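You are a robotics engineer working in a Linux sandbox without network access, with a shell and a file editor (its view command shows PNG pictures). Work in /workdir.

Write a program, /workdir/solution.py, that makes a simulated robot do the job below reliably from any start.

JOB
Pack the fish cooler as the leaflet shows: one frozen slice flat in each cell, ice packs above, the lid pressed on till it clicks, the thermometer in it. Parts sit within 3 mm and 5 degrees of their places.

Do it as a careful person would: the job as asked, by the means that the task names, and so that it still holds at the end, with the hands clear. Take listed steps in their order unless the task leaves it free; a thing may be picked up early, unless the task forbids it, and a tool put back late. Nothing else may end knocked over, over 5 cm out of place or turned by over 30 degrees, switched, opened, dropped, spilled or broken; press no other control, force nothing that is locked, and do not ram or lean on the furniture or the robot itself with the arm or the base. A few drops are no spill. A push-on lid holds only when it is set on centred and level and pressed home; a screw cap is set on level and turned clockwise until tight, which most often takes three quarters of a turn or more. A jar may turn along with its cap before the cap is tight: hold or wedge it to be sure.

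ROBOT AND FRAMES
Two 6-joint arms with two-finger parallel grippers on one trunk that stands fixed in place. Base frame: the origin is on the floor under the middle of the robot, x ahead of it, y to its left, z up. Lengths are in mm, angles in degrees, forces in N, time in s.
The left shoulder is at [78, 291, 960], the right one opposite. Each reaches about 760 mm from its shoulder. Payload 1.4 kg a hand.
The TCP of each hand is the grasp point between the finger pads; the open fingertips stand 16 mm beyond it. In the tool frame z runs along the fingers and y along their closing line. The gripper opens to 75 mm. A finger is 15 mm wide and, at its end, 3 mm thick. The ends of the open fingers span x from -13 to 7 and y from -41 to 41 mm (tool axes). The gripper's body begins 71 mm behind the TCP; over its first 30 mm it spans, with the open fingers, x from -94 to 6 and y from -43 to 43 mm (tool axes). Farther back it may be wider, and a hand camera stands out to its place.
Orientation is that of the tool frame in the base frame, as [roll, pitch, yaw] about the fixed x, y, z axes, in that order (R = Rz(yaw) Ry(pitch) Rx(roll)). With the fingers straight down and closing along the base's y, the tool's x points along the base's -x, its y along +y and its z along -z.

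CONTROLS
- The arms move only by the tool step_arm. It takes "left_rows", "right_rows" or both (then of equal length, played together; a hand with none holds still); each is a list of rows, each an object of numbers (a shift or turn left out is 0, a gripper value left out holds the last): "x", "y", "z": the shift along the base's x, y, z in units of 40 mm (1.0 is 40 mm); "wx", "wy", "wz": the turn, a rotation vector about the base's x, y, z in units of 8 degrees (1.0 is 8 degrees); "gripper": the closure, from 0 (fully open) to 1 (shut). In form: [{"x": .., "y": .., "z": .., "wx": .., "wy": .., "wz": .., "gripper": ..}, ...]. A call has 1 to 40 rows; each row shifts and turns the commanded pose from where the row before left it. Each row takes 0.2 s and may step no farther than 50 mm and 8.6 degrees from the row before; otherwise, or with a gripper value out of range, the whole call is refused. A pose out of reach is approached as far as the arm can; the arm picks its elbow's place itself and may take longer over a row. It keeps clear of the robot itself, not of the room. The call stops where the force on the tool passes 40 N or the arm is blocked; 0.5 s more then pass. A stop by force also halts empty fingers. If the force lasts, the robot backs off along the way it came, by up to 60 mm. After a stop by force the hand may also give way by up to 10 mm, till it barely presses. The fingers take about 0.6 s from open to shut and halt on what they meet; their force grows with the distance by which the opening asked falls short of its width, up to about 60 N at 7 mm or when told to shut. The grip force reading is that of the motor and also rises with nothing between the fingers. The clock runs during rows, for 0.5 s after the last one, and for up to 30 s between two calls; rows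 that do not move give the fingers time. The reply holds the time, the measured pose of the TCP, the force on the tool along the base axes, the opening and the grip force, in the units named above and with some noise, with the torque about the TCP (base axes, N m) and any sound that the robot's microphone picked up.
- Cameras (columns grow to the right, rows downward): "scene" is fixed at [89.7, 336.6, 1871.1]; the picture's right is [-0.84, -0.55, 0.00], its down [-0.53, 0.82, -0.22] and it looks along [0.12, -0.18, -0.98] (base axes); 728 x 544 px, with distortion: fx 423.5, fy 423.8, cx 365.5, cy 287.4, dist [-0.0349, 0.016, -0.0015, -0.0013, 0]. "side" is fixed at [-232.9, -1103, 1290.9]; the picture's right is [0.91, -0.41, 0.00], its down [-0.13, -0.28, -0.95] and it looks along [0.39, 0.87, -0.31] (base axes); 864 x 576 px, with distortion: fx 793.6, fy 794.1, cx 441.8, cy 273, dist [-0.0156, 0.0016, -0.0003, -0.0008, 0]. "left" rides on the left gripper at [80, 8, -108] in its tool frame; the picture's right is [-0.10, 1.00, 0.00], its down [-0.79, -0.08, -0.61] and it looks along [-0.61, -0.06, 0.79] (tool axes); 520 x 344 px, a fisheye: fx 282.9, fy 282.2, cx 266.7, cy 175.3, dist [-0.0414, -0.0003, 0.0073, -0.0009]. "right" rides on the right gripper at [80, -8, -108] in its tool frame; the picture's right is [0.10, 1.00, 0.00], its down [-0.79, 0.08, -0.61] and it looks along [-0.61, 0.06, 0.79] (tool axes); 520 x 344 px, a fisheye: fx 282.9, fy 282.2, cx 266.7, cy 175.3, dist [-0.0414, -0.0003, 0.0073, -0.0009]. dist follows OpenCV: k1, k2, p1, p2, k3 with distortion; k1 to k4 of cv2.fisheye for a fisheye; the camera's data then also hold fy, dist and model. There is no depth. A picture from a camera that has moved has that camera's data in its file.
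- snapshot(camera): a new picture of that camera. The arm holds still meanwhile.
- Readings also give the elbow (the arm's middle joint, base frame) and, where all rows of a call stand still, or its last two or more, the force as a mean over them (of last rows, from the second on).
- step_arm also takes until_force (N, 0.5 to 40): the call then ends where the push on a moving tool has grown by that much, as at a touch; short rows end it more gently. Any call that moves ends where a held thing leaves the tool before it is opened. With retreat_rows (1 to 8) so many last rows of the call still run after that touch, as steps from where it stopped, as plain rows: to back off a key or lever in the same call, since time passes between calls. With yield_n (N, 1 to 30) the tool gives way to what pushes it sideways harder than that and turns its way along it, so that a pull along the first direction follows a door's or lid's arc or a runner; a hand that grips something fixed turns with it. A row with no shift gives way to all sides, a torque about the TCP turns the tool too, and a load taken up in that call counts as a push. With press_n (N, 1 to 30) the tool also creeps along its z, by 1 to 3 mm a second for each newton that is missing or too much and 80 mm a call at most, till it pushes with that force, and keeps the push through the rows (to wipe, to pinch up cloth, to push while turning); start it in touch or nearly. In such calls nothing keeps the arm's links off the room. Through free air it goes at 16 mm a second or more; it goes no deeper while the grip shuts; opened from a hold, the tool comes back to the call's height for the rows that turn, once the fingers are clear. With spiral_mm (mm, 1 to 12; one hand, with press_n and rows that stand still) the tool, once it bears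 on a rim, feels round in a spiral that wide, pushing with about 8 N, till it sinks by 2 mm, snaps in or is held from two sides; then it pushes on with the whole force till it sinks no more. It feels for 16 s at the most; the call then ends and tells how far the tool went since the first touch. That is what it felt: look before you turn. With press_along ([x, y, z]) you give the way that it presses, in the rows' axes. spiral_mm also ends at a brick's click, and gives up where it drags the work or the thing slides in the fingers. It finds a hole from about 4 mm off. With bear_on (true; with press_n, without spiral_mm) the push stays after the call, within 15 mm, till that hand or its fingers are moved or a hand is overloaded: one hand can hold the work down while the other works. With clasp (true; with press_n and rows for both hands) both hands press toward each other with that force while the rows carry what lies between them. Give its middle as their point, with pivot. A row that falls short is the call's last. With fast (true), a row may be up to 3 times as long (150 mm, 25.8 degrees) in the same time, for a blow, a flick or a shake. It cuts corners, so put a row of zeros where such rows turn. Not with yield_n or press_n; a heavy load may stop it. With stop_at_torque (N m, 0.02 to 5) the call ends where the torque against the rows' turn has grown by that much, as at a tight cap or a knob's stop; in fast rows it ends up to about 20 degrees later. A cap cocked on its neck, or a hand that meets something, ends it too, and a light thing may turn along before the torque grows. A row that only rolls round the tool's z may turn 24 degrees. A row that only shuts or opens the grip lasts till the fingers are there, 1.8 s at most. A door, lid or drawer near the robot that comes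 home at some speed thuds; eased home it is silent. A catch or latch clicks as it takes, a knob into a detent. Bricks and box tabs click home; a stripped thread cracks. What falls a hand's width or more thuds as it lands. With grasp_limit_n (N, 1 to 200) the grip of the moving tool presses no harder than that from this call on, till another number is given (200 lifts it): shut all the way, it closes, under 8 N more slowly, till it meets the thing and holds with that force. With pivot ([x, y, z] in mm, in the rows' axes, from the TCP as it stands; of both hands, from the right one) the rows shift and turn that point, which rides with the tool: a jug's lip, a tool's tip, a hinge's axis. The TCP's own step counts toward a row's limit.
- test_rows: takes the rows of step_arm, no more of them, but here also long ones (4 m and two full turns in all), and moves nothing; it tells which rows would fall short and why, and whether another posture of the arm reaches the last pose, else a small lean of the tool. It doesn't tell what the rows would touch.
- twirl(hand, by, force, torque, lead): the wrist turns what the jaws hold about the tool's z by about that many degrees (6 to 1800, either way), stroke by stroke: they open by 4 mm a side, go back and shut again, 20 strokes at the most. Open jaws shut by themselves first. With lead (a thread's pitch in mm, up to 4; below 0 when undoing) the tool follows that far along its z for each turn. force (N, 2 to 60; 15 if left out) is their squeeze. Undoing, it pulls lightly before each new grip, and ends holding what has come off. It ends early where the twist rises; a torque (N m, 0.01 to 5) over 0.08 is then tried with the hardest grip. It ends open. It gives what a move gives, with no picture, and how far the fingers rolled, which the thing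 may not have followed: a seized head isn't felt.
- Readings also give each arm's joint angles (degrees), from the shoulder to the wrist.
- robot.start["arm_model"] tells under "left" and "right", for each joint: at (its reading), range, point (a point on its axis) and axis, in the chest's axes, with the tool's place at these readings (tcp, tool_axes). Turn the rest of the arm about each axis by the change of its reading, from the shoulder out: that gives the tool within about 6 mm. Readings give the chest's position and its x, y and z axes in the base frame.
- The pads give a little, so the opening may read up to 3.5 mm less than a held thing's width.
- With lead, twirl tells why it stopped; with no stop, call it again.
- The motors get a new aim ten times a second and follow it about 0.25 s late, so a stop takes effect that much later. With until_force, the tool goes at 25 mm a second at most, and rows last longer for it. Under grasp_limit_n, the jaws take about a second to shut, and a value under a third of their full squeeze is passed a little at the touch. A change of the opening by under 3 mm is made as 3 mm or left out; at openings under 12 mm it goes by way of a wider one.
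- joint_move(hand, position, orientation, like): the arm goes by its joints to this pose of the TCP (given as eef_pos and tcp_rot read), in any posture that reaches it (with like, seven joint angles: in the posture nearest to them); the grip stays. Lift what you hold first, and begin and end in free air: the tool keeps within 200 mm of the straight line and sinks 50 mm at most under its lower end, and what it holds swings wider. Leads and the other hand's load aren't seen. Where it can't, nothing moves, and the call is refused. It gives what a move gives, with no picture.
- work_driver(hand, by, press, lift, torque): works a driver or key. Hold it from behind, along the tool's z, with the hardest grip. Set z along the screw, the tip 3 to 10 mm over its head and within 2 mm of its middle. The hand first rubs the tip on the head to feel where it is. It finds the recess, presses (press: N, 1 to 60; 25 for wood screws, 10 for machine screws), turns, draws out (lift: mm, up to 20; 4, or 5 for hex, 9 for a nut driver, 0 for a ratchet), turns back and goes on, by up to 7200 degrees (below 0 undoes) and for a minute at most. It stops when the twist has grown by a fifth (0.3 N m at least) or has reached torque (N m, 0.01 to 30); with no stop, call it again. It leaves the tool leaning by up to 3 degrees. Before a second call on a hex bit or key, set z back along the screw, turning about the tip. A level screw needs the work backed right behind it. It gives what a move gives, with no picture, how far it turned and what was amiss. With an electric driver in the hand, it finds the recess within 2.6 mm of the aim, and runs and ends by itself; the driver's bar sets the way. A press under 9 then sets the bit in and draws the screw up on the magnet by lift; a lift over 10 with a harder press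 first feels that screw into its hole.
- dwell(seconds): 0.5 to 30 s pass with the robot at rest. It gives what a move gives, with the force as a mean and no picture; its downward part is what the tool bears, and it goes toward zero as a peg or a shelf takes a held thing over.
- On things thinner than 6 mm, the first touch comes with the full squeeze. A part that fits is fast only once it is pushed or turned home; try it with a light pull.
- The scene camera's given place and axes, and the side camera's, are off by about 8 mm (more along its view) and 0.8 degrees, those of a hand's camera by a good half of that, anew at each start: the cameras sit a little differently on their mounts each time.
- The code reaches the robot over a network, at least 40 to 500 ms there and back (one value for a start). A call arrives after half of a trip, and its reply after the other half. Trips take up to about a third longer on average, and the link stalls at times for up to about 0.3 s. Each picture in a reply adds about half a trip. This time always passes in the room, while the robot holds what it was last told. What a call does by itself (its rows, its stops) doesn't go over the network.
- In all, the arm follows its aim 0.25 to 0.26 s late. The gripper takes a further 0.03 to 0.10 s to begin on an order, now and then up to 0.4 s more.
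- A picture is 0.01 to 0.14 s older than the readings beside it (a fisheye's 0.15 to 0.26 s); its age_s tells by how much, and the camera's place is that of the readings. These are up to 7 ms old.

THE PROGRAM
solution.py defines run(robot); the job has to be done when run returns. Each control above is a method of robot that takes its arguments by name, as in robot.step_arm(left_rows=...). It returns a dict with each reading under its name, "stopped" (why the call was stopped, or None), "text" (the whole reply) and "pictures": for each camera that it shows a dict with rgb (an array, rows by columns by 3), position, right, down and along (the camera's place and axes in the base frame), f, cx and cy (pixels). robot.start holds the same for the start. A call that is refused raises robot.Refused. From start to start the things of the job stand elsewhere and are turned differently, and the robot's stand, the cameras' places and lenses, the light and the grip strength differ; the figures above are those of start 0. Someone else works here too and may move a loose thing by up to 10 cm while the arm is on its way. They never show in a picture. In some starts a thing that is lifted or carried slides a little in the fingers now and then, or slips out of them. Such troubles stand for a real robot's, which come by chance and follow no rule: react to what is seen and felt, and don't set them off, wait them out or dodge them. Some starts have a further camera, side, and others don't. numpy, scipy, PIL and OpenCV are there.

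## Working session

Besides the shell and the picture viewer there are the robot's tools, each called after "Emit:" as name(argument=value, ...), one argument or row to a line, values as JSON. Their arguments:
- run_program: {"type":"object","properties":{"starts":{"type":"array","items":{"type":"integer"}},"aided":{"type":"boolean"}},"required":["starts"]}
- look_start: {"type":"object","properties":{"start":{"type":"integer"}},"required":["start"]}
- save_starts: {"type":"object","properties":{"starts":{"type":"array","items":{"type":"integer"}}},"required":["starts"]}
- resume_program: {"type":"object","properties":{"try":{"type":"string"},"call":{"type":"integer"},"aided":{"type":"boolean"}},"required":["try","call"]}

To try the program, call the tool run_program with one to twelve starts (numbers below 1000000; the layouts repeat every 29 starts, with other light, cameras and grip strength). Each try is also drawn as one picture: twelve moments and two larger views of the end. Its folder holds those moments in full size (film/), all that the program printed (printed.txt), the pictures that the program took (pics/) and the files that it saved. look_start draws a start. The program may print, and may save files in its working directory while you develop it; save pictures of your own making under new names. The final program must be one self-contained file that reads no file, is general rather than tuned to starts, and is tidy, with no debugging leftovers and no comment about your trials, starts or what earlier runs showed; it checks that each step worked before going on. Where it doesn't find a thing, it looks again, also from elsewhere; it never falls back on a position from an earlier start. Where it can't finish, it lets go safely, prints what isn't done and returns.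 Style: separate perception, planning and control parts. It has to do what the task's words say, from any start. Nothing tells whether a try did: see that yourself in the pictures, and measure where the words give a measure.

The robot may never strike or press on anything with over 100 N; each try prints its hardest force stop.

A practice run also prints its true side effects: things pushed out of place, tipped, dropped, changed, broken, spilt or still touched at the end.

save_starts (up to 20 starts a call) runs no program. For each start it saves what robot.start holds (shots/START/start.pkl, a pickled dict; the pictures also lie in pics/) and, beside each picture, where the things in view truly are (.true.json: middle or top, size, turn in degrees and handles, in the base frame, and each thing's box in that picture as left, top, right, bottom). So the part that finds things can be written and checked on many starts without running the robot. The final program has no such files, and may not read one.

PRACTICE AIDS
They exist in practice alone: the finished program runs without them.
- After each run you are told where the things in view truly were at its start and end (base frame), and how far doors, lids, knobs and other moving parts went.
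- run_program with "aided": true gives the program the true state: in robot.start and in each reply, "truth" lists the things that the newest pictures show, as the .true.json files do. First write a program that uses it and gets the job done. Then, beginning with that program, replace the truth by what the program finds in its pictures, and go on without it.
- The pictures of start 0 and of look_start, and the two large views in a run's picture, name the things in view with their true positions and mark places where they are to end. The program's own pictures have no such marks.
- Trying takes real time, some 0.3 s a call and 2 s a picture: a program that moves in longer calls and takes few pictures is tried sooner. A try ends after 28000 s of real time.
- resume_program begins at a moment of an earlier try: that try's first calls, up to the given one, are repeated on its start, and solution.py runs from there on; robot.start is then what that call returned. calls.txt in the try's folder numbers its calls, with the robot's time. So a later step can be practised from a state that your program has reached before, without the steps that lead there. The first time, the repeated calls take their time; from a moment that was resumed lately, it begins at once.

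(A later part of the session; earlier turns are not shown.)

View /workdir/runs/003_start7/pics/000_scene.png

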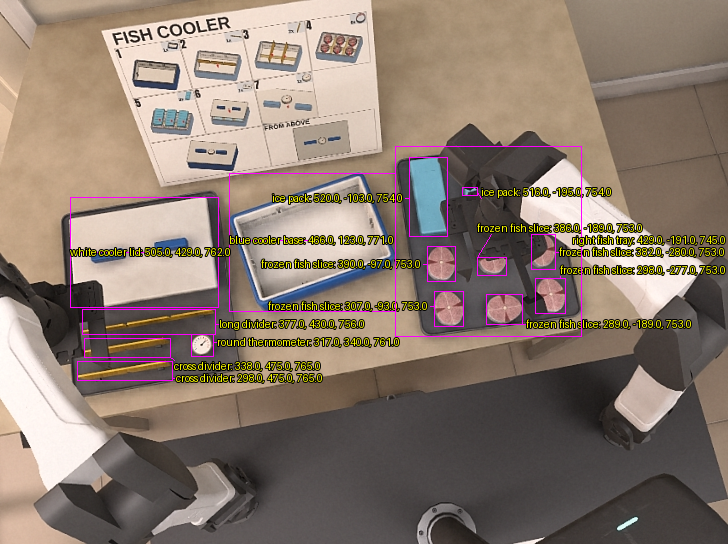

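```bash
cd /workdir; ls runs runs/*; python3 -c "
import cv2, numpy as np
im=cv2.imread('shots/7/pics/000_scene.png')
cv2.imwrite('v/a.png',cv2.resize(im[0:200,230:430],None,fx=6,fy=6,interpolation=cv2.INTER_CUBIC))
ims=[]
for s in [1,16,24,28,21,13,26,27,17]:
    im=cv2.imread(f'shots/{s}/pics/000_side.png')
    im=cv2.resize(im,(648,432),interpolation=cv2.INTER_AREA)
    cv2.putText(im,str(s),(5,25),0,0.9,(0,255,0),2)
    ims.append(im)
cv2.imwrite(f'v/b.png',np.vstack([np.hstack(ims[i*3:i*3+3]) for i in range(3)]))
"
```

```text
runs:
003_start7

runs/003_start7:
pics
```

View /workdir/v/b.png

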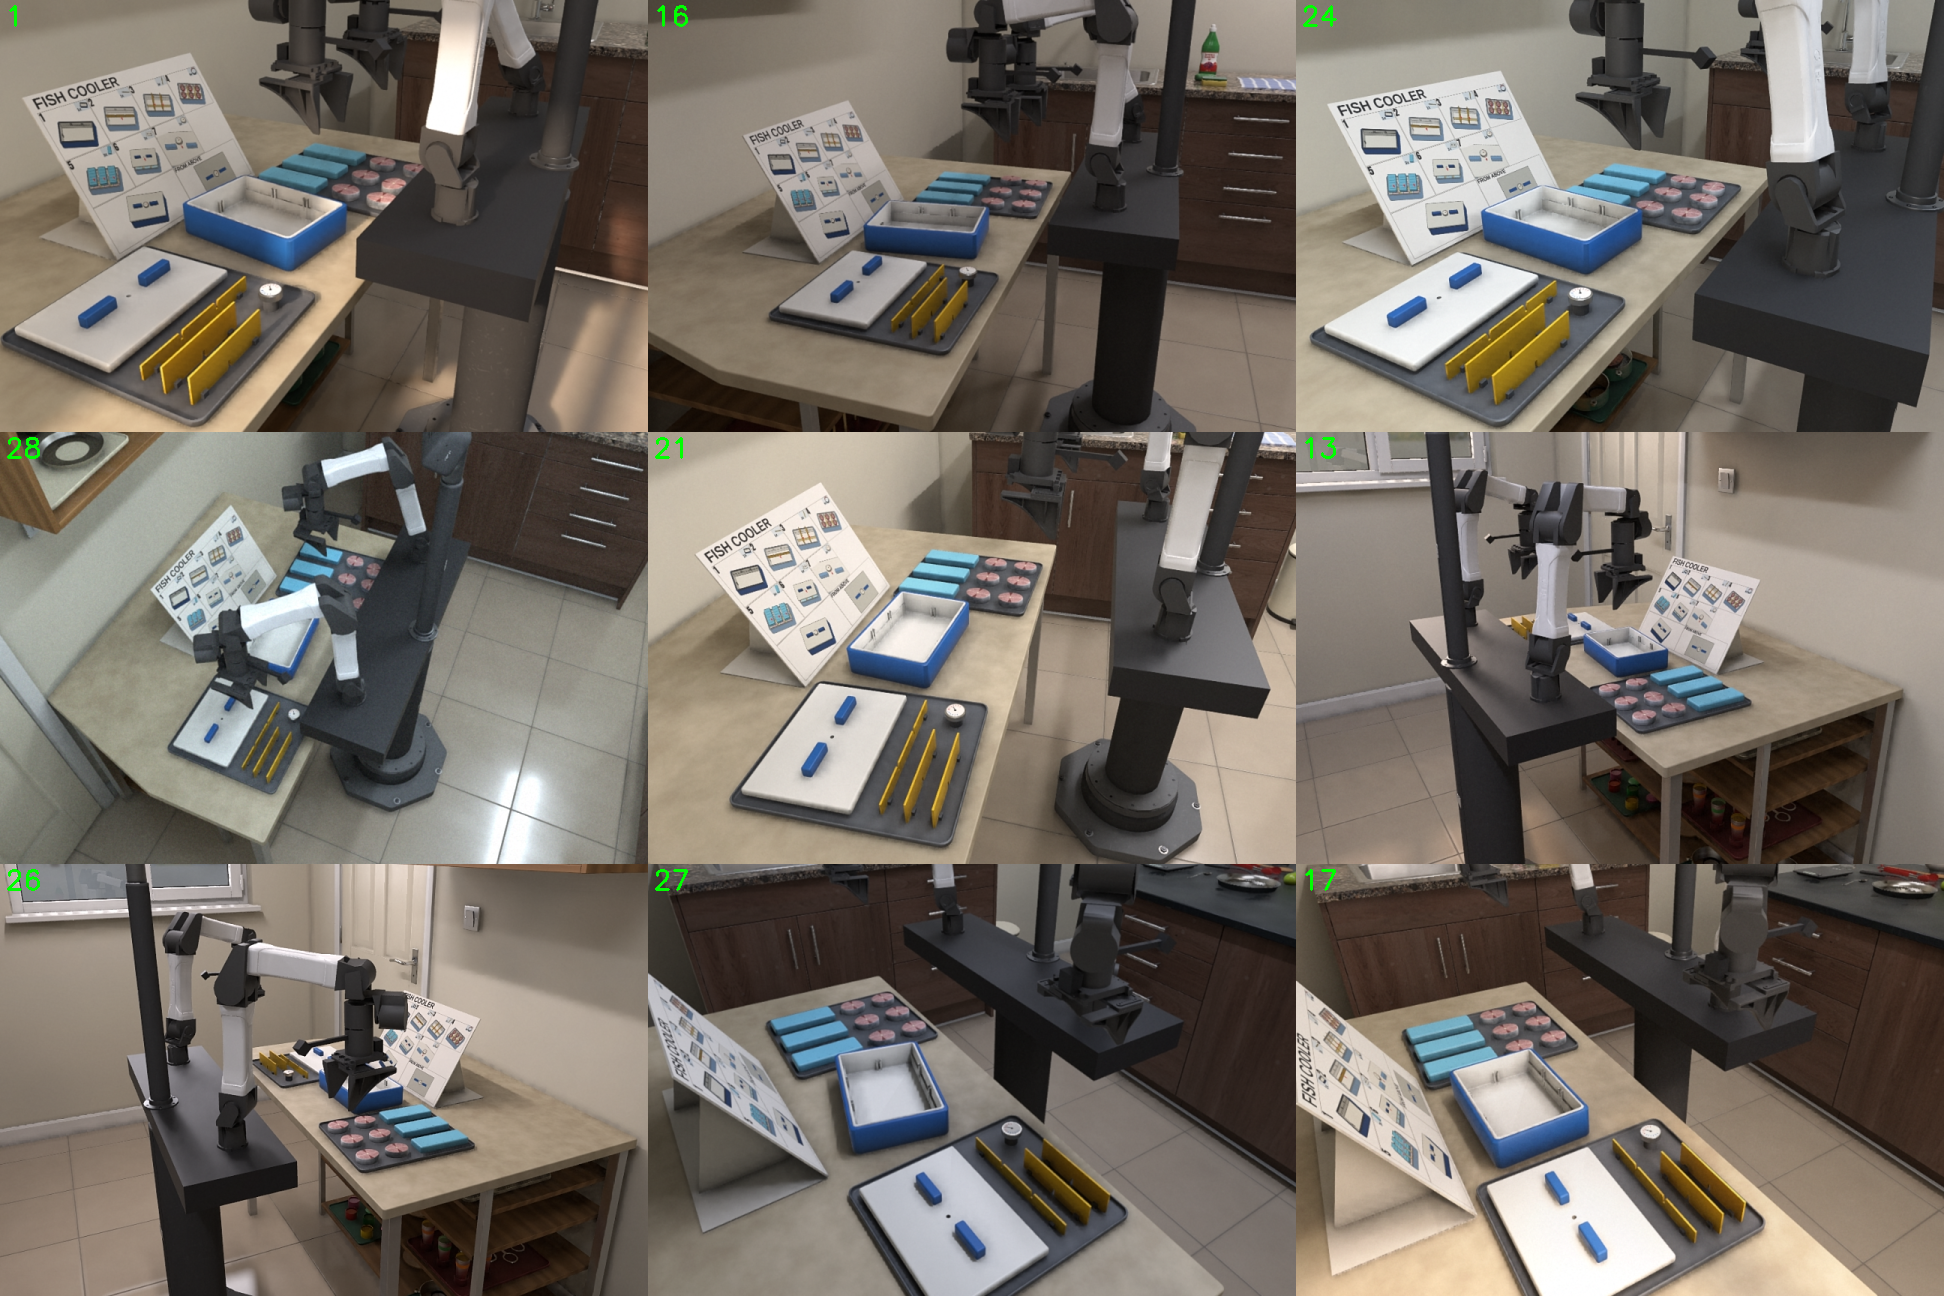

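```bash
cd /workdir; cat > solution.py <<'E'
import os, sys, time, pickle
import numpy as np
def show(tag, r):
    print('---', tag, list(r.get('pictures', {})), r.get('stopped'))
    print(r['text'])
def run(robot):
    print(os.getcwd(), os.listdir('.'), sys.version, os.path.exists('/workdir/shots'), os.cpu_count())
    print([a for a in dir(robot) if not a.startswith('_')])
    print(robot.start.keys())
    t=time.time()
    r = robot.step_arm(left_rows=[{"x": 0.25}]*4); show('x+40', r); print(time.time()-t, r.keys())
    t=time.time()
    r = robot.step_arm(left_rows=[{"x": 0.0}]); show('0', r); print(time.time()-t)
    t=time.time()
    r = robot.dwell(seconds=1); show('dwell', r); print(time.time()-t)
    t=time.time()
    r = robot.snapshot(camera='left'); show('snap', r); print(time.time()-t, r.keys())
    for k in range(6):
        r = robot.step_arm(left_rows=[{"y": 0.025}]); print(r['left_eef_pos'], r['left_tcp_rot'], r['left_force'])
    r = robot.test_rows(left_rows=[{"x": 10}]); show('test', r)
    t=time.time()
    r = robot.joint_move(hand='left', position=[400,200,950], orientation=[180,0,180]); show('jm', r); print(time.time()-t)
    r = robot.step_arm(left_rows=[{"gripper": 1.0}]); show('shut', r)
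    r = robot.snapshot(camera='left')
    pickle.dump(r, open('last.pkl','wb'))
E
```

```text
(no output)
```

Emit:
run_program(
  starts=[0],
  aided=true,
)

```text
start 0: the program ran to its end; ended at 18 s after 14 calls; force stops 0; side effects: none; picture: runs/004_start0/film.png
truly, at the start (base frame, mm): blue cooler base middle [415.0, 180.0, 771.0], turned -90.0 degrees; long divider middle [314.0, 478.0, 756.0], turned -89.0 degrees; cross divider middle [273.0, 523.0, 765.0], turned -89.0 degrees; cross divider middle [233.0, 523.0, 765.0], turned -89.0 degrees; frozen fish slice middle [249.0, -39.0, 753.0], turned -78.0 degrees; frozen fish slice middle [256.0, -130.0, 753.0], turned -92.0 degrees; frozen fish slice middle [256.0, -243.0, 753.0], turned 120.0 degrees; frozen fish slice middle [331.0, -32.0, 753.0], turned -95.0 degrees; frozen fish slice middle [338.0, -124.0, 753.0], turned -81.0 degrees; frozen fish slice middle [346.0, -215.0, 753.0], turned 90.0 degrees; ice pack middle [461.0, -22.0, 754.0], turned -86.0 degrees; ice pack middle [468.0, -114.0, 754.0], turned -86.0 degrees; ice pack middle [475.0, -206.0, 754.0], turned -86.0 degrees; round thermometer middle [255.0, 388.0, 761.0], turned -89.0 degrees; white cooler lid middle [442.0, 480.0, 762.0], turned -89.0 degrees; right fish tray middle [382.0, -121.0, 745.0], turned -86.0 degrees
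truly, at the end (base frame, mm): blue cooler base middle [415.0, 180.0, 771.0], turned -90.0 degrees; long divider middle [314.0, 478.0, 756.0], turned -89.0 degrees; cross divider middle [273.0, 523.0, 765.0], turned -89.0 degrees; cross divider middle [233.0, 523.0, 765.0], turned -89.0 degrees; frozen fish slice middle [249.0, -39.0, 753.0], turned -78.0 degrees; frozen fish slice middle [256.0, -130.0, 753.0], turned -92.0 degrees; frozen fish slice middle [256.0, -243.0, 753.0], turned 120.0 degrees; frozen fish slice middle [331.0, -32.0, 753.0], turned -95.0 degrees; frozen fish slice middle [338.0, -124.0, 753.0], turned -81.0 degrees; frozen fish slice middle [346.0, -215.0, 753.0], turned 90.0 degrees; ice pack middle [461.0, -22.0, 754.0], turned -86.0 degrees; ice pack middle [468.0, -114.0, 754.0], turned -86.0 degrees; ice pack middle [475.0, -206.0, 754.0], turned -86.0 degrees; round thermometer middle [255.0, 388.0, 761.0], turned -89.0 degrees; white cooler lid middle [442.0, 480.0, 762.0], turned -89.0 degrees; fish cooler leaflet middle [670.0, 180.0, 873.0], turned -90.0 degrees
rque: [0.01, 0.01, -0.02]
right_grip_width: 75.0
right_finger_force: 0.2
right_joint angles: [-28.1, 4.9, 0.0, 102.3, 72.6, 90.8, -28.0]
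right_elbow: [96.9, -319.9, 1223.1]
chest position: [0.1, -0.1, 960.0]
chest axes: [[1.0, 0.0, 0.0], [0.0, 1.0, 0.0], [0.0, 0.0, 1.0]]
1.554520845413208
--- snap ['left'] None
taken
1.8380711078643799 dict_keys(['stopped', 'text', 'taken', 'truth', 'pictures'])
[329.3, 167.8, 1012.4] [180.0, 0.7, -180.0] [-1.3, 1.2, -0.8]
[330.2, 169.5, 1012.6] [180.0, 0.8, -180.0] [0.4, 0.1, 0.4]
[330.3, 169.8, 1012.5] [180.0, 0.8, -180.0] [0.3, -0.6, 0.6]
[330.7, 171.2, 1012.3] [180.0, 0.7, -180.0] [0.6, -0.7, 0.8]
[330.9, 172.4, 1012.1] [180.0, 0.7, -180.0] [1.9, -0.6, 1.0]
[330.7, 173.7, 1012.2] [179.9, 0.5, -180.0] [1.0, -0.7, -0.2]
--- test [] None
left hand would fall short: row 1 (row 1: joint 4 at its end (1 is at the shoulder); short by 357.0 mm and 0.0 degrees; no clear posture reaches the last pose from here)
--- jm [] None
time_s: 15.1
left_eef_pos: [398.8, 200.4, 949.5]
left_tcp_rot: [179.7, -0.2, -179.8]
left_force: [-8.3, 0.3, -2.9]
left_ft_torque: [0.02, -0.07, 0.01]
left_grip_width: 75.0
left_finger_force: 0.0
left_joint angles: [14.6, 28.0, 0.0, 76.5, 75.7, 90.2, 14.8]
left_elbow: [199.0, 264.0, 1193.1]
right_eef_pos: [275.4, -440.9, 967.9]
right_tcp_rot: [-179.2, -0.2, 179.9]
right_force: [-1.9, 1.1, -0.7]
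right_ft_torque: [0.02, -0.04, 0.01]
right_grip_width: 75.0
right_finger_force: 0.1
right_joint angles: [-28.1, 4.9, 0.0, 102.3, 72.6, 90.8, -28.0]
right_elbow: [96.9, -319.9, 1223.1]
chest position: [0.1, -0.1, 960.0]
chest axes: [[1.0, 0.0, 0.0], [0.0, 1.0, 0.0], [0.0, 0.0, 1.0]]
1.0597808361053467
--- shut [] None
time_s: 16.8
left_eef_pos: [400.3, 200.0, 951.1]
left_tcp_rot: [179.9, 0.2, 180.0]
left_force: [-0.1, -0.7, 0.0]
left_mean force: [-0.14, -0.14, 0.27]
left_ft_torque: [0.0, 0.02, 0.01]
left_grip_width: 0.0
left_finger_force: 44.9
left_joint angles: [14.7, 28.0, 0.0, 76.1, 75.7, 90.1, 14.6]
left_elbow: [199.0, 264.0, 1193.1]
right_eef_pos: [275.2, -441.2, 968.0]
right_tcp_rot: [-179.2, -0.2, 179.9]
right_force: [0.4, 0.1, -1.1]
right_mean force: [0.43, 0.2, 0.16]
right_ft_torque: [-0.02, -0.01, 0.05]
right_grip_width: 75.0
right_finger_force: 0.1
right_joint angles: [-28.1, 4.9, 0.0, 102.3, 72.6, 90.8, -28.0]
right_elbow: [96.9, -319.9, 1223.1]
left joints allow a turn about the tool's z of: [140.0, -100.0]
chest position: [0.1, -0.1, 960.0]
chest axes: [[1.0, 0.0, 0.0], [0.0, 1.0, 0.0], [0.0, 0.0, 1.0]]
```

```bash
cd /workdir; ls -R runs/004_start0; cat runs/004_start0/calls.txt; grep -v '^right_\|^chest' runs/004_start0/printed.txt | head -50; ls
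```

```text
runs/004_start0:
calls.txt
film
film.png
last.pkl
pics
printed.txt
solution.py

runs/004_start0/film:
00_0s.png
01_0s.png
02_5s.png
03_5s.png
04_5s.png
05_11s.png
06_11s.png
07_17s.png
08_17s.png
09_17s.png
10_18s.png
11_18s.png

runs/004_start0/pics:
000_left.json
000_left.png
000_right.json
000_right.png
000_scene.json
000_scene.png
000_side.json
000_side.png
004_left.json
004_left.png
017_left.json
017_left.png
1 1.6 s step_arm
2 2.8 s step_arm
3 4.9 s dwell
4 5.5 s snapshot
5 6.9 s step_arm
6 8.2 s step_arm
7 9.4 s step_arm
8 10.8 s step_arm
9 12.0 s step_arm
10 13.3 s step_arm
11 13.8 s test_rows
12 15.1 s joint_move
13 16.8 s step_arm
14 17.4 s snapshot
/workdir/runs/004_start0 ['.link', 'solution.py', 'printed.txt', 'pics'] 3.13.15 (main, Aug  5 2026, 12:25:43) [GCC 15.3.0] True 2
['Refused', 'start']
dict_keys(['stopped', 'text', 'time_s', 'left_eef_pos', 'left_tcp_rot', 'left_force', 'left_ft_torque', 'left_grip_width', 'left_finger_force', 'left_joint angles', 'left_elbow', 'right_eef_pos', 'right_tcp_rot', 'right_force', 'right_ft_torque', 'right_grip_width', 'right_finger_force', 'right_joint angles', 'right_elbow', 'chest position', 'chest axes', 'truth', 'pictures', 'arm_model'])
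--- x+40 [] None
time_s: 1.6
left_eef_pos: [329.0, 167.9, 1012.4]
left_tcp_rot: [180.0, 0.7, -180.0]
left_force: [-2.3, -0.2, -1.6]
left_ft_torque: [-0.04, -0.04, 0.02]
left_grip_width: 75.0
left_finger_force: 0.1
left_joint angles: [23.0, 14.9, 0.0, 80.2, 84.3, 90.3, 23.0]
left_elbow: [140.9, 265.8, 1215.0]
left joints allow a turn about the tool's z of: [150.0, -90.0]
1.5147905349731445 dict_keys(['stopped', 'text', 'time_s', 'left_eef_pos', 'left_tcp_rot', 'left_force', 'left_ft_torque', 'left_grip_width', 'left_finger_force', 'left_joint angles', 'left_elbow', 'right_eef_pos', 'right_tcp_rot', 'right_force', 'right_ft_torque', 'right_grip_width', 'right_finger_force', 'right_joint angles', 'right_elbow', "left joints allow a turn about the tool's z of", 'chest position', 'chest axes', 'truth', 'pictures'])
--- 0 [] None
time_s: 2.8
left_eef_pos: [329.2, 167.8, 1012.4]
left_tcp_rot: [180.0, 0.7, -180.0]
left_force: [-1.4, 0.8, -0.5]
left_mean force: [-1.77, 0.07, -0.82]
left_ft_torque: [0.01, -0.07, 0.04]
left_grip_width: 75.0
left_finger_force: 0.1
left_joint angles: [23.0, 14.9, 0.0, 80.2, 84.3, 90.3, 23.0]
left_elbow: [140.9, 265.8, 1215.0]
left joints allow a turn about the tool's z of: [150.0, -90.0]
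0.9868545532226562
--- dwell [] None
time_s: 4.9
left_eef_pos: [329.2, 167.8, 1012.4]
left_tcp_rot: [180.0, 0.7, -180.0]
left_force: [-1.5, 1.0, -0.4]
left_mean force: [-1.45, 0.39, -0.88]
left_ft_torque: [-0.02, -0.02, 0.04]
left_grip_width: 75.0
left_finger_force: 0.2
left_joint angles: [23.0, 14.9, 0.0, 80.2, 84.3, 90.3, 23.0]
left_elbow: [140.9, 265.8, 1215.0]
1.554520845413208
--- snap ['left'] None
taken
1.8380711078643799 dict_keys(['stopped', 'text', 'taken', 'truth', 'pictures'])
[329.3, 167.8, 1012.4] [180.0, 0.7, -180.0] [-1.3, 1.2, -0.8]
[330.2, 169.5, 1012.6] [180.0, 0.8, -180.0] [0.4, 0.1, 0.4]
[330.3, 169.8, 1012.5] [180.0, 0.8, -180.0] [0.3, -0.6, 0.6]
[330.7, 171.2, 1012.3] [180.0, 0.7, -180.0] [0.6, -0.7, 0.8]
[330.9, 172.4, 1012.1] [180.0, 0.7, -180.0] [1.9, -0.6, 1.0]
[330.7, 173.7, 1012.2] [179.9, 0.5, -180.0] [1.0, -0.7, -0.2]
--- test [] None
pics
runs
shots
solution.py
start0
v
```

View /workdir/runs/004_start0/film.png

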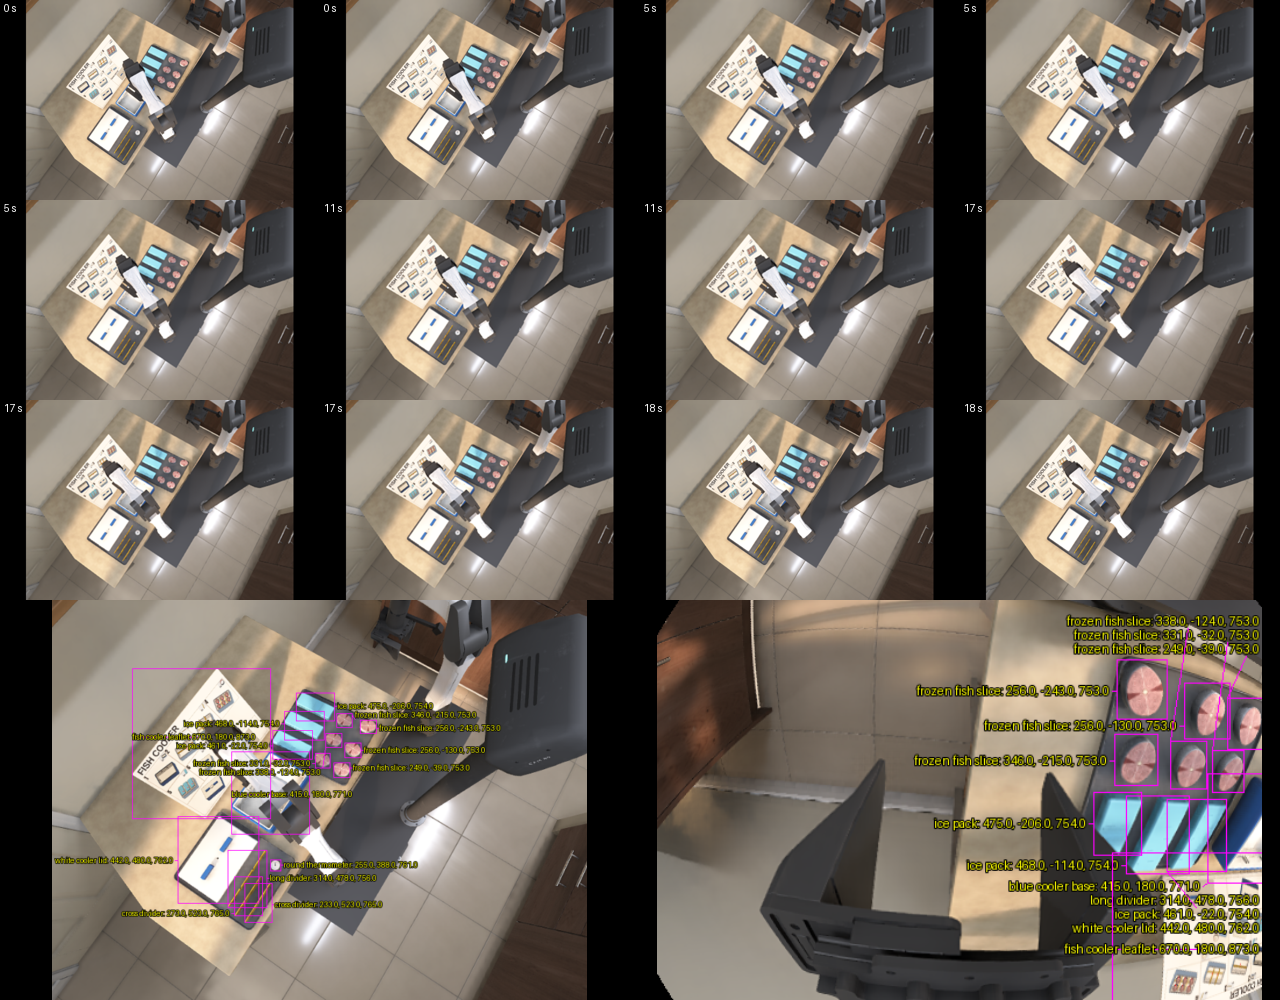

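```bash
mkdir -p /workdir/dev; cd /workdir/dev; cat > lib0.py <<'E'
import numpy as np, pickle, math
from scipy.spatial.transform import Rotation as Rot
DOWN = np.diag([-1.,1.,-1.])
def rz(d): return Rot.from_euler('z', d, degrees=True).as_matrix()
def ry(d): return Rot.from_euler('y', d, degrees=True).as_matrix()
def rx(d): return Rot.from_euler('x', d, degrees=True).as_matrix()
def tool(yaw=0, tilt=0, roll=0): return rz(yaw) @ ry(-tilt) @ rx(roll) @ DOWN
class Dev:
    def __init__(s, robot):
        s.robot = robot; s.r = robot.start; s.log = []; s.n = 0
    def pose(s, h):
        return np.array(s.r[h+'_eef_pos']), Rot.from_euler('xyz', s.r[h+'_tcp_rot'], degrees=True).as_matrix()
    def rows(s, h, p, R=None, step=40, grip=None):
        p0, R0 = s.pose(h)
        d = np.array(p, float) - p0
        w = np.zeros(3) if R is None else Rot.from_matrix(R @ R0.T).as_rotvec(degrees=True)
        n = max(1, math.ceil(np.linalg.norm(d)/step), math.ceil(np.linalg.norm(w)/8))
        row = dict(zip(['x','y','z','wx','wy','wz'], map(float, np.r_[d/40/n, w/8/n])))
        if grip is not None: row['gripper'] = grip
        return [row]*n
    def call(s, h, rows, **k):
        s.r = s.robot.step_arm(**{h+'_rows': rows}, **k)
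        r = s.r
        print(h, 't', r['time_s'], r[h+'_eef_pos'], r[h+'_tcp_rot'], 'F', r[h+'_force'], 'w', r[h+'_grip_width'], r[h+'_finger_force'], 'q', r[h+'_joint angles'], r['stopped'], {k:v for k,v in r.items() if 'sound' in k})
        return r
    def go(s, h, p, R=None, step=40, grip=None, still=1, **k):
        return s.call(h, s.rows(h, p, R, step, grip) + [{}]*0 + [{'x':0.0}]*still, **k)
    def grip(s, h, width, **k):
        return s.call(h, [{'gripper': 1-width/75}], **k)
    def snap(s, cam, tag=''):
        r = s.robot.snapshot(camera=cam)
        s.log.append(dict(tag=tag, cam=cam, pic=r['pictures'][cam], truth=r.get('truth'), read={k:v for k,v in s.r.items() if k not in ('pictures','truth')}))
        print('snap', len(s.log)-1, cam, tag)
        pickle.dump(s.log, open('log.pkl','wb'))
        return r
E
cat > ../solution.py <<'E'
import sys; sys.path.insert(0,'/workdir/dev')
from lib0 import *
def run(robot):
    d = Dev(robot)
    L='left'
    # leaflet
    for y in (290, 180, 70):
        d.go(L, [560, y, 1000], tool(0, 45)); d.snap(L, 'leaflet')
    for y in (100, 260):
        d.go(L, [600, y, 1060], tool(0, 55)); d.snap(L, 'leaflet')
    d.go(L, [430, 180, 900], tool(0, 0)); d.snap(L, 'base')
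    d.go(L, [430, 180, 830], tool(0, 0)); d.snap(L, 'base')
    d.go(L, [440, 220, 830], tool(0, 20)); d.snap(L, 'base')
    d.go(L, [415, 180, 830], tool(80, 0)); d.snap(L, 'base')
    d.go(L, [415, 240, 830], tool(80, 0)); d.snap(L, 'base')
    d.go(L, [440, 430, 900], tool(0, 0))
    d.go(L, [440, 480, 830], tool(0, 0)); d.snap(L, 'lid')
    d.go(L, [330, 500, 830], tool(0, 0)); d.snap(L, 'div')
    d.go(L, [290, 480, 830], tool(90, 0)); d.snap(L, 'div')
    d.go(L, [265, 400, 820], tool(90, 0)); d.snap(L, 'thermo')
    d.go(L, [330, 300, 950], tool(0, 0))
    R='right'
    d.go(R, [330, -130, 900], tool(0, 0)); d.snap(R, 'slices')
    d.go(R, [340, -124, 800], tool(0, 0)); d.snap(R, 'slices')
    d.go(R, [468, -114, 800], tool(0, 10)); d.snap(R, 'ice')
    d.go(R, [330, -120, 1000], tool(0, 0))
    # gripper profile
    d.go(R, [300, -120, 1000], tool(90, 30))
    d.go(L, [330, 60, 900], tool(0, 0)); d.snap(R, 'grip'); d.snap('side','grip')
    d.go(L, [330, 60, 900], tool(-90, 0)); d.snap(R, 'grip'); d.snap('side','grip')
    d.go(R, [280, -300, 1000], tool(0, 0))
    # drag the base
    d.go(L, [334, 180, 850], tool(-90, 0), grip=0.5); d.snap(L, 'wall')
    d.go(L, [334, 180, 800], tool(-90, 0), step=15)
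    d.grip(L, 0); d.snap(L, 'wall')
    d.go(L, [274, 180, 800], tool(-90, 0), step=10); d.snap(L, 'wall')
    d.grip(L, 35)
    d.go(L, [274, 180, 900], tool(-90, 0), step=30); d.snap(L, 'wall')
E
```

```text
(no output)
```

Emit:
run_program(
  starts=[0],
  aided=true,
)

```text
start 0: the program ran to its end; ended at 93 s after 55 calls; force stops 0; side effects: none; picture: runs/005_start0/film.png
truly, at the start (base frame, mm): blue cooler base middle [415.0, 180.0, 771.0], turned -90.0 degrees; long divider middle [314.0, 478.0, 756.0], turned -89.0 degrees; cross divider middle [273.0, 523.0, 765.0], turned -89.0 degrees; cross divider middle [233.0, 523.0, 765.0], turned -89.0 degrees; frozen fish slice middle [249.0, -39.0, 753.0], turned -78.0 degrees; frozen fish slice middle [256.0, -130.0, 753.0], turned -92.0 degrees; frozen fish slice middle [256.0, -243.0, 753.0], turned 120.0 degrees; frozen fish slice middle [331.0, -32.0, 753.0], turned -95.0 degrees; frozen fish slice middle [338.0, -124.0, 753.0], turned -81.0 degrees; frozen fish slice middle [346.0, -215.0, 753.0], turned 90.0 degrees; ice pack middle [461.0, -22.0, 754.0], turned -86.0 degrees; ice pack middle [468.0, -114.0, 754.0], turned -86.0 degrees; ice pack middle [475.0, -206.0, 754.0], turned -86.0 degrees; round thermometer middle [255.0, 388.0, 761.0], turned -89.0 degrees; white cooler lid middle [442.0, 480.0, 762.0], turned -89.0 degrees; right fish tray middle [382.0, -121.0, 745.0], turned -86.0 degrees
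truly, at the end (base frame, mm): blue cooler base middle [368.0, 171.0, 771.0], turned -96.0 degrees; long divider middle [314.0, 478.0, 756.0], turned -89.0 degrees; cross divider middle [273.0, 523.0, 765.0], turned -89.0 degrees; cross divider middle [233.0, 523.0, 765.0], turned -89.0 degrees; frozen fish slice middle [249.0, -39.0, 753.0], turned -78.0 degrees; frozen fish slice middle [256.0, -130.0, 753.0], turned -92.0 degrees; frozen fish slice middle [256.0, -243.0, 753.0], turned 120.0 degrees; frozen fish slice middle [331.0, -32.0, 753.0], turned -95.0 degrees; frozen fish slice middle [338.0, -124.0, 753.0], turned -81.0 degrees; frozen fish slice middle [346.0, -215.0, 753.0], turned 90.0 degrees; ice pack middle [461.0, -22.0, 754.0], turned -86.0 degrees; ice pack middle [468.0, -114.0, 754.0], turned -86.0 degrees; ice pack middle [475.0, -206.0, 754.0], turned -86.0 degrees; round thermometer middle [255.0, 388.0, 761.0], turned -89.0 degrees; white cooler lid middle [442.0, 480.0, 762.0], turned -89.0 degrees; right fish tray middle [382.0, -121.0, 745.0], turned -86.0 degrees
, 0.0, 116.2, 43.6, 90.6, 46.2] None {}
snap 12 left div
left t 43.8 [262.7, 400.2, 822.2] [-180.0, 0.0, -89.9] F [1.0, 2.2, -0.3] w 75.0 0.0 q [-35.4, 7.3, 0.0, 135.7, 37.1, 90.0, 54.7] None {}
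snap 13 left thermo
left t 48.2 [332.0, 300.8, 948.7] [-179.6, 0.6, -179.3] F [-1.4, -0.8, -0.7] w 75.0 0.0 q [-0.5, 9.4, 0.0, 101.4, 68.6, 89.6, 0.2] None {}
right t 51.3 [326.9, -128.4, 899.4] [179.6, -0.2, -179.9] F [-2.4, -0.9, -0.4] w 75.0 0.0 q [28.7, 20.4, 0.0, 99.0, 60.6, 89.6, 28.7] None {}
snap 14 right slices
right t 53.9 [343.5, -121.0, 802.0] [179.5, 0.2, 179.9] F [-0.6, 0.7, 1.2] w 75.0 0.0 q [28.5, 32.5, 0.0, 105.1, 42.1, 89.6, 28.6] None {}
snap 15 right slices
right t 56.9 [466.7, -115.2, 800.3] [-179.4, 10.2, 179.9] F [0.4, 1.2, -0.2] w 75.0 0.0 q [24.0, 47.4, 0.0, 78.2, 45.3, 94.7, 23.8] None {}
snap 16 right ice
right t 60.6 [332.9, -124.8, 997.0] [-179.5, -0.4, -179.9] F [4.7, 2.6, 2.4] w 75.0 0.0 q [29.1, 21.0, 0.0, 75.9, 83.8, 90.3, 29.0] None {}
right t 64.3 [300.1, -117.1, 999.9] [179.5, 30.0, -90.3] F [0.1, 1.4, 0.1] w 75.0 0.1 q [29.7, -3.0, 0.0, 103.7, 63.7, 64.1, -56.5] None {}
left t 67.0 [328.9, 59.0, 900.1] [-179.5, 0.1, 179.5] F [-1.9, 1.2, -0.7] w 75.0 0.1 q [37.5, 28.7, 0.0, 86.8, 64.1, 89.6, 37.0] None {}
snap 17 right grip
snap 18 side grip
left t 72.1 [330.5, 61.6, 898.4] [179.6, -0.3, 90.6] F [1.3, -2.5, 0.7] w 75.0 0.0 q [46.4, 28.2, 0.0, 87.9, 63.8, 90.5, -43.0] None {}
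snap 19 right grip
snap 20 side grip
right t 77.5 [277.1, -298.7, 1000.0] [180.0, 0.1, -179.4] F [-1.4, 0.0, -0.9] w 75.0 0.0 q [0.4, -2.4, 0.0, 102.4, 79.9, 90.0, -0.2] None {}
left t 79.5 [334.0, 180.6, 849.7] [179.8, -0.1, 89.8] F [0.5, -1.8, 0.1] w 37.9 0.0 q [30.9, 17.2, 0.0, 115.5, 47.2, 90.2, -59.3] None {}
snap 21 left wall
left t 82.4 [335.0, 179.2, 804.2] [179.3, 0.2, 89.8] F [0.2, -0.5, 1.3] w 37.9 0.1 q [31.0, 22.6, 0.0, 120.2, 36.4, 90.2, -59.2] None {}
left t 83.8 [334.0, 180.9, 803.8] [179.6, -0.1, 90.4] F [-1.6, 0.5, 1.7] w 11.8 59.7 q [30.9, 22.8, 0.0, 120.2, 36.7, 90.3, -58.7] None {}
snap 22 left wall
left t 87.2 [281.1, 177.5, 803.8] [178.8, 0.5, 89.1] F [2.3, 0.1, 2.7] w 11.8 60.2 q [37.2, 14.4, 0.0, 132.1, 32.2, 90.3, -53.6] None {}
snap 23 left wall
left t 89.4 [280.2, 177.4, 802.7] [178.9, 0.4, 88.9] F [1.3, 0.3, 1.6] w 34.8 0.1 q [37.4, 14.6, 0.0, 132.3, 32.0, 90.3, -53.7] None {}
left t 91.5 [268.5, 183.5, 893.9] [-178.5, -0.3, 90.2] F [-0.4, 0.6, 0.0] w 34.8 0.1 q [37.2, 2.9, 0.0, 121.7, 56.7, 89.4, -52.6] None {}
snap 24 left wall
```

```bash
cd /workdir; cat > dev/mont.py <<'E'
import sys, pickle, cv2, numpy as np
def mont(ims, cols, scale, out, labels=None):
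    T=[]
    for i,im in enumerate(ims):
        im=cv2.resize(im,None,fx=scale,fy=scale,interpolation=cv2.INTER_CUBIC if scale>1 else cv2.INTER_AREA)
        if labels: cv2.putText(im,str(labels[i]),(5,20),0,0.6,(0,255,0),2)
        T.append(im)
    h=max(t.shape[0] for t in T); w=max(t.shape[1] for t in T)
    T=[cv2.copyMakeBorder(t,0,h-t.shape[0],0,w-t.shape[1],0) for t in T]
    while len(T)%cols: T.append(np.zeros_like(T[0]))
    cv2.imwrite(out,np.vstack([np.hstack(T[i:i+cols]) for i in range(0,len(T),cols)]))
if __name__=='__main__':
    log=pickle.load(open(sys.argv[1],'rb'))
    idx=eval('['+sys.argv[2]+']')
    mont([log[i]['pic']['rgb'][...,::-1].copy() for i in idx],int(sys.argv[3]),float(sys.argv[4]),sys.argv[5],[f"{i} {log[i]['tag']}" for i in idx])
E
head -24 runs/005_start0/printed.txt | grep -v snap | cut -c1-150; python3 dev/mont.py runs/005_start0/log.pkl 0,1,2,3,4,5 3 1.2 v/a.png;  python3 dev/mont.py runs/005_start0/log.pkl 6,7,8,9 2 1.8 v/b.png
```

```text
left t 2.6 [557.3, 290.0, 1001.1] [-179.8, 44.8, -179.7] F [3.4, -1.8, 1.6] w 75.0 0.1 q [1.4, 19.3, 0.0, 85.9, 30.0, 91.0, 1.1] None {}
left t 5.2 [559.4, 180.2, 1000.3] [-180.0, 45.5, 179.7] F [-1.5, 0.3, -0.8] w 75.0 0.1 q [16.1, 23.3, 0.0, 80.7, 31.6, 101.2, 11.3] None {}
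left t 7.9 [562.0, 69.9, 1000.8] [-179.8, 45.0, -179.8] F [-2.6, 2.1, -2.5] w 75.0 0.1 q [29.0, 36.2, 0.0, 60.2, 42.4, 110.0, 21.5] None {}
left t 10.3 [599.7, 100.3, 1055.7] [179.6, 54.4, 179.7] F [2.6, -1.4, 0.5] w 75.0 0.1 q [25.0, 34.8, 0.0, 55.9, 37.7, 110.2, 15.0] None {}
left t 13.2 [603.2, 262.7, 1059.7] [179.7, 54.9, -179.7] F [8.4, -1.3, 3.3] w 75.0 0.1 q [5.1, 23.0, 0.0, 73.6, 28.6, 94.8, 3.1] None {}
left t 16.5 [429.9, 178.2, 903.8] [-179.6, 1.1, 179.9] F [1.2, -0.8, 1.3] w 75.0 0.1 q [16.4, 36.1, 0.0, 74.1, 68.6, 89.9, 16.3] None {}
left t 18.8 [428.0, 179.6, 830.2] [179.9, -0.5, 180.0] F [-1.4, -0.1, 0.3] w 75.0 0.1 q [16.3, 41.5, 0.0, 82.6, 56.4, 89.9, 16.3] None {}
left t 21.4 [440.4, 217.4, 826.3] [-179.7, 19.6, -179.9] F [1.6, -0.7, 0.2] w 75.0 0.0 q [12.6, 25.8, 0.0, 109.0, 26.0, 93.9, 12.0] None {}
left t 25.7 [417.9, 181.2, 833.2] [-179.8, 0.4, -100.5] F [0.3, -0.1, 0.7] w 75.0 0.1 q [11.9, 29.3, 0.0, 102.1, 48.5, 90.4, 91.4] None {}
left t 28.1 [411.7, 241.2, 825.4] [179.3, 0.3, -99.8] F [1.8, 0.5, 0.5] w 75.0 0.1 q [2.6, 28.1, 0.0, 105.9, 46.7, 90.4, 82.8] None {}
left t 32.4 [441.7, 428.1, 904.4] [-179.7, -0.2, -179.7] F [-1.7, -0.4, -0.3] w 75.0 0.0 q [-16.9, 41.2, 0.0, 65.8, 73.3, 89.8, -16.6] None {}
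left t 34.2 [439.2, 481.6, 832.1] [-180.0, 0.2, 179.8] F [0.2, -0.5, 0.3] w 75.0 0.1 q [-23.2, 47.9, 0.0, 70.6, 61.3, 89.9, -23.4] None {}
left t 36.8 [328.8, 499.2, 825.6] [-179.6, -0.8, 179.9] F [2.6, 1.0, 0.7] w 75.0 0.0 q [-32.4, 30.5, 0.0, 102.3, 48.1, 90.1, -32.6] None {}
```

View /workdir/v/a.png

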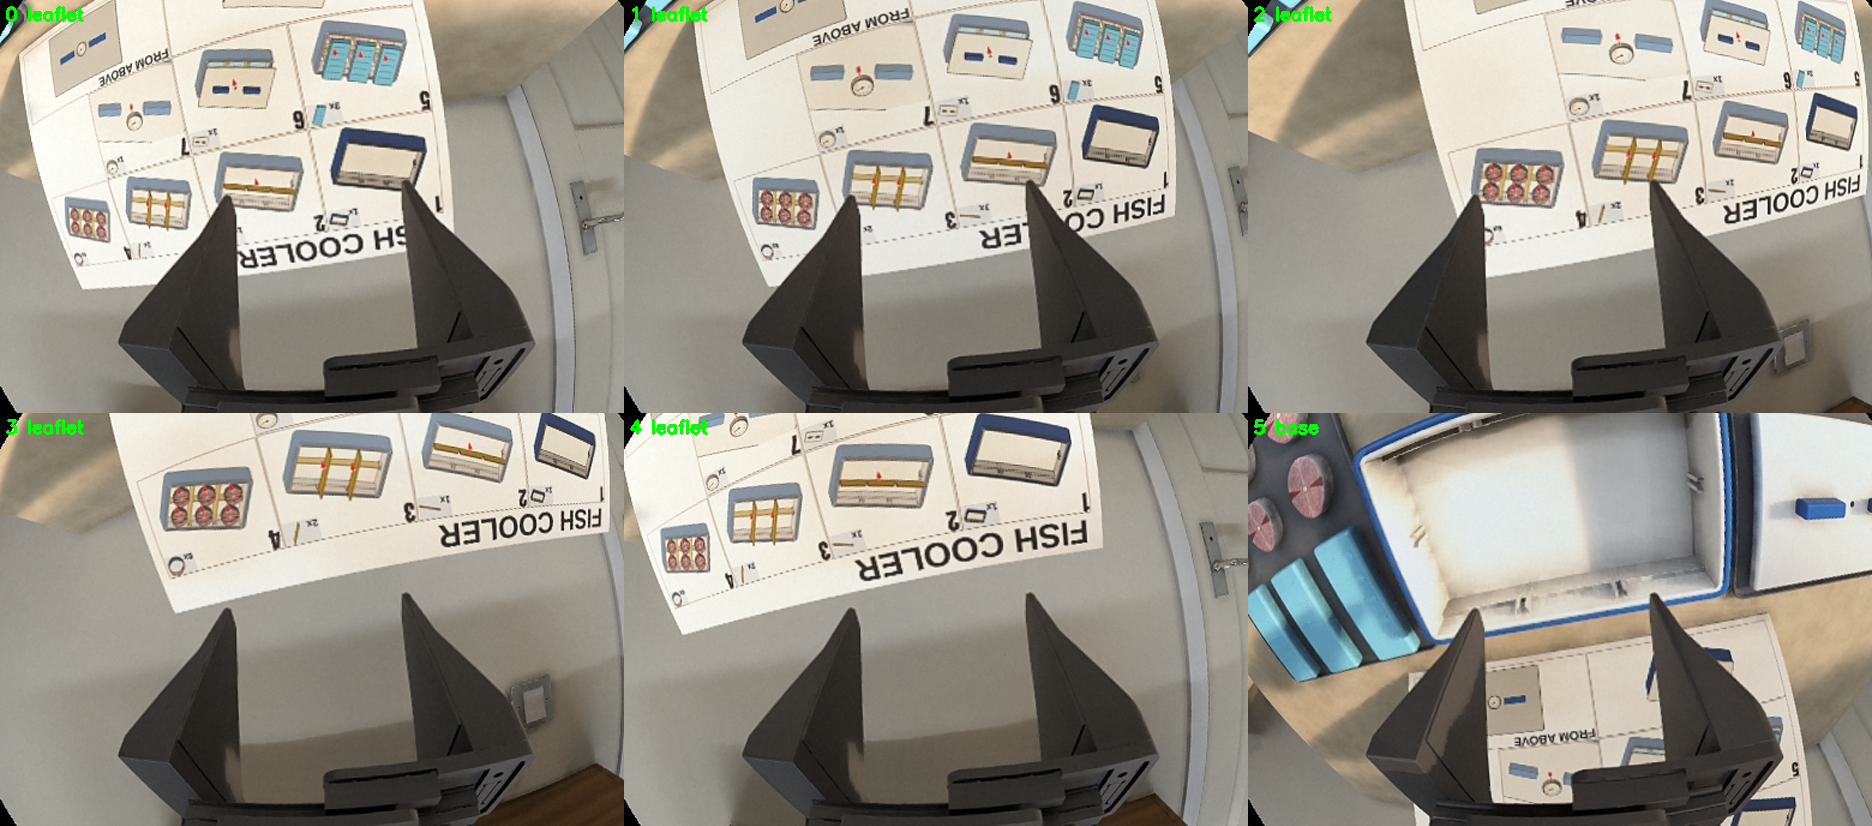

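View /workdir/v/b.png

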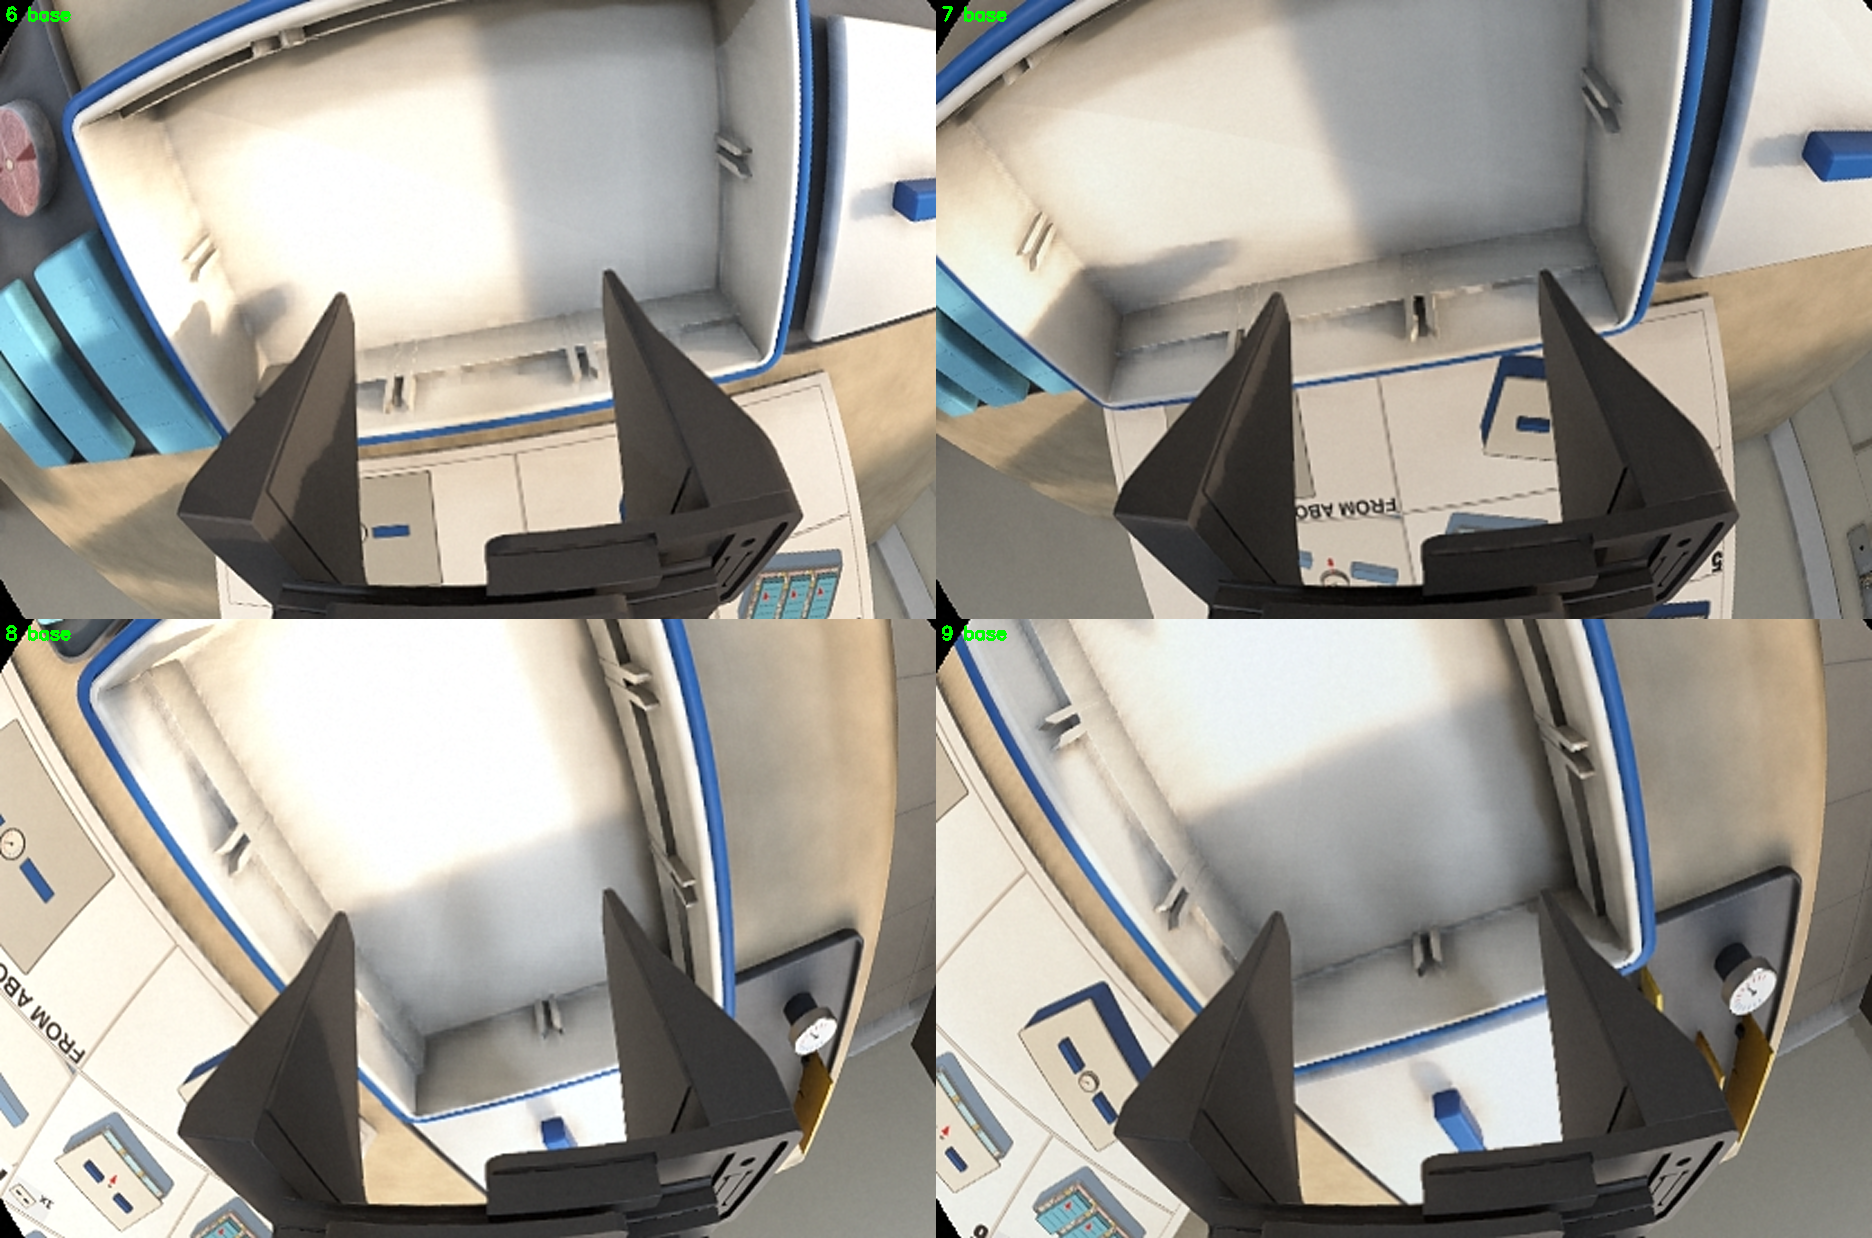

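```bash
cd /workdir; python3 - <<'E'
import pickle, cv2, sys
sys.path.insert(0,'dev')
from mont import mont
log=pickle.load(open('runs/005_start0/log.pkl','rb'))
g=lambda i,x0,y0,x1,y1: log[i]['pic']['rgb'][y0:y1,x0:x1,::-1][::-1,::-1].copy()
mont([g(3,120,20,240,130),g(3,220,0,340,110),g(0,245,5,365,115),g(0,130,20,250,130),g(1,130,20,250,130),g(0,15,0,135,110)],3,5,'v/a.png')
E
python3 dev/mont.py runs/005_start0/log.pkl 10,11,12,13,14,15,16,17,19 3 1.25 v/b.png
```

```text
(no output)
```

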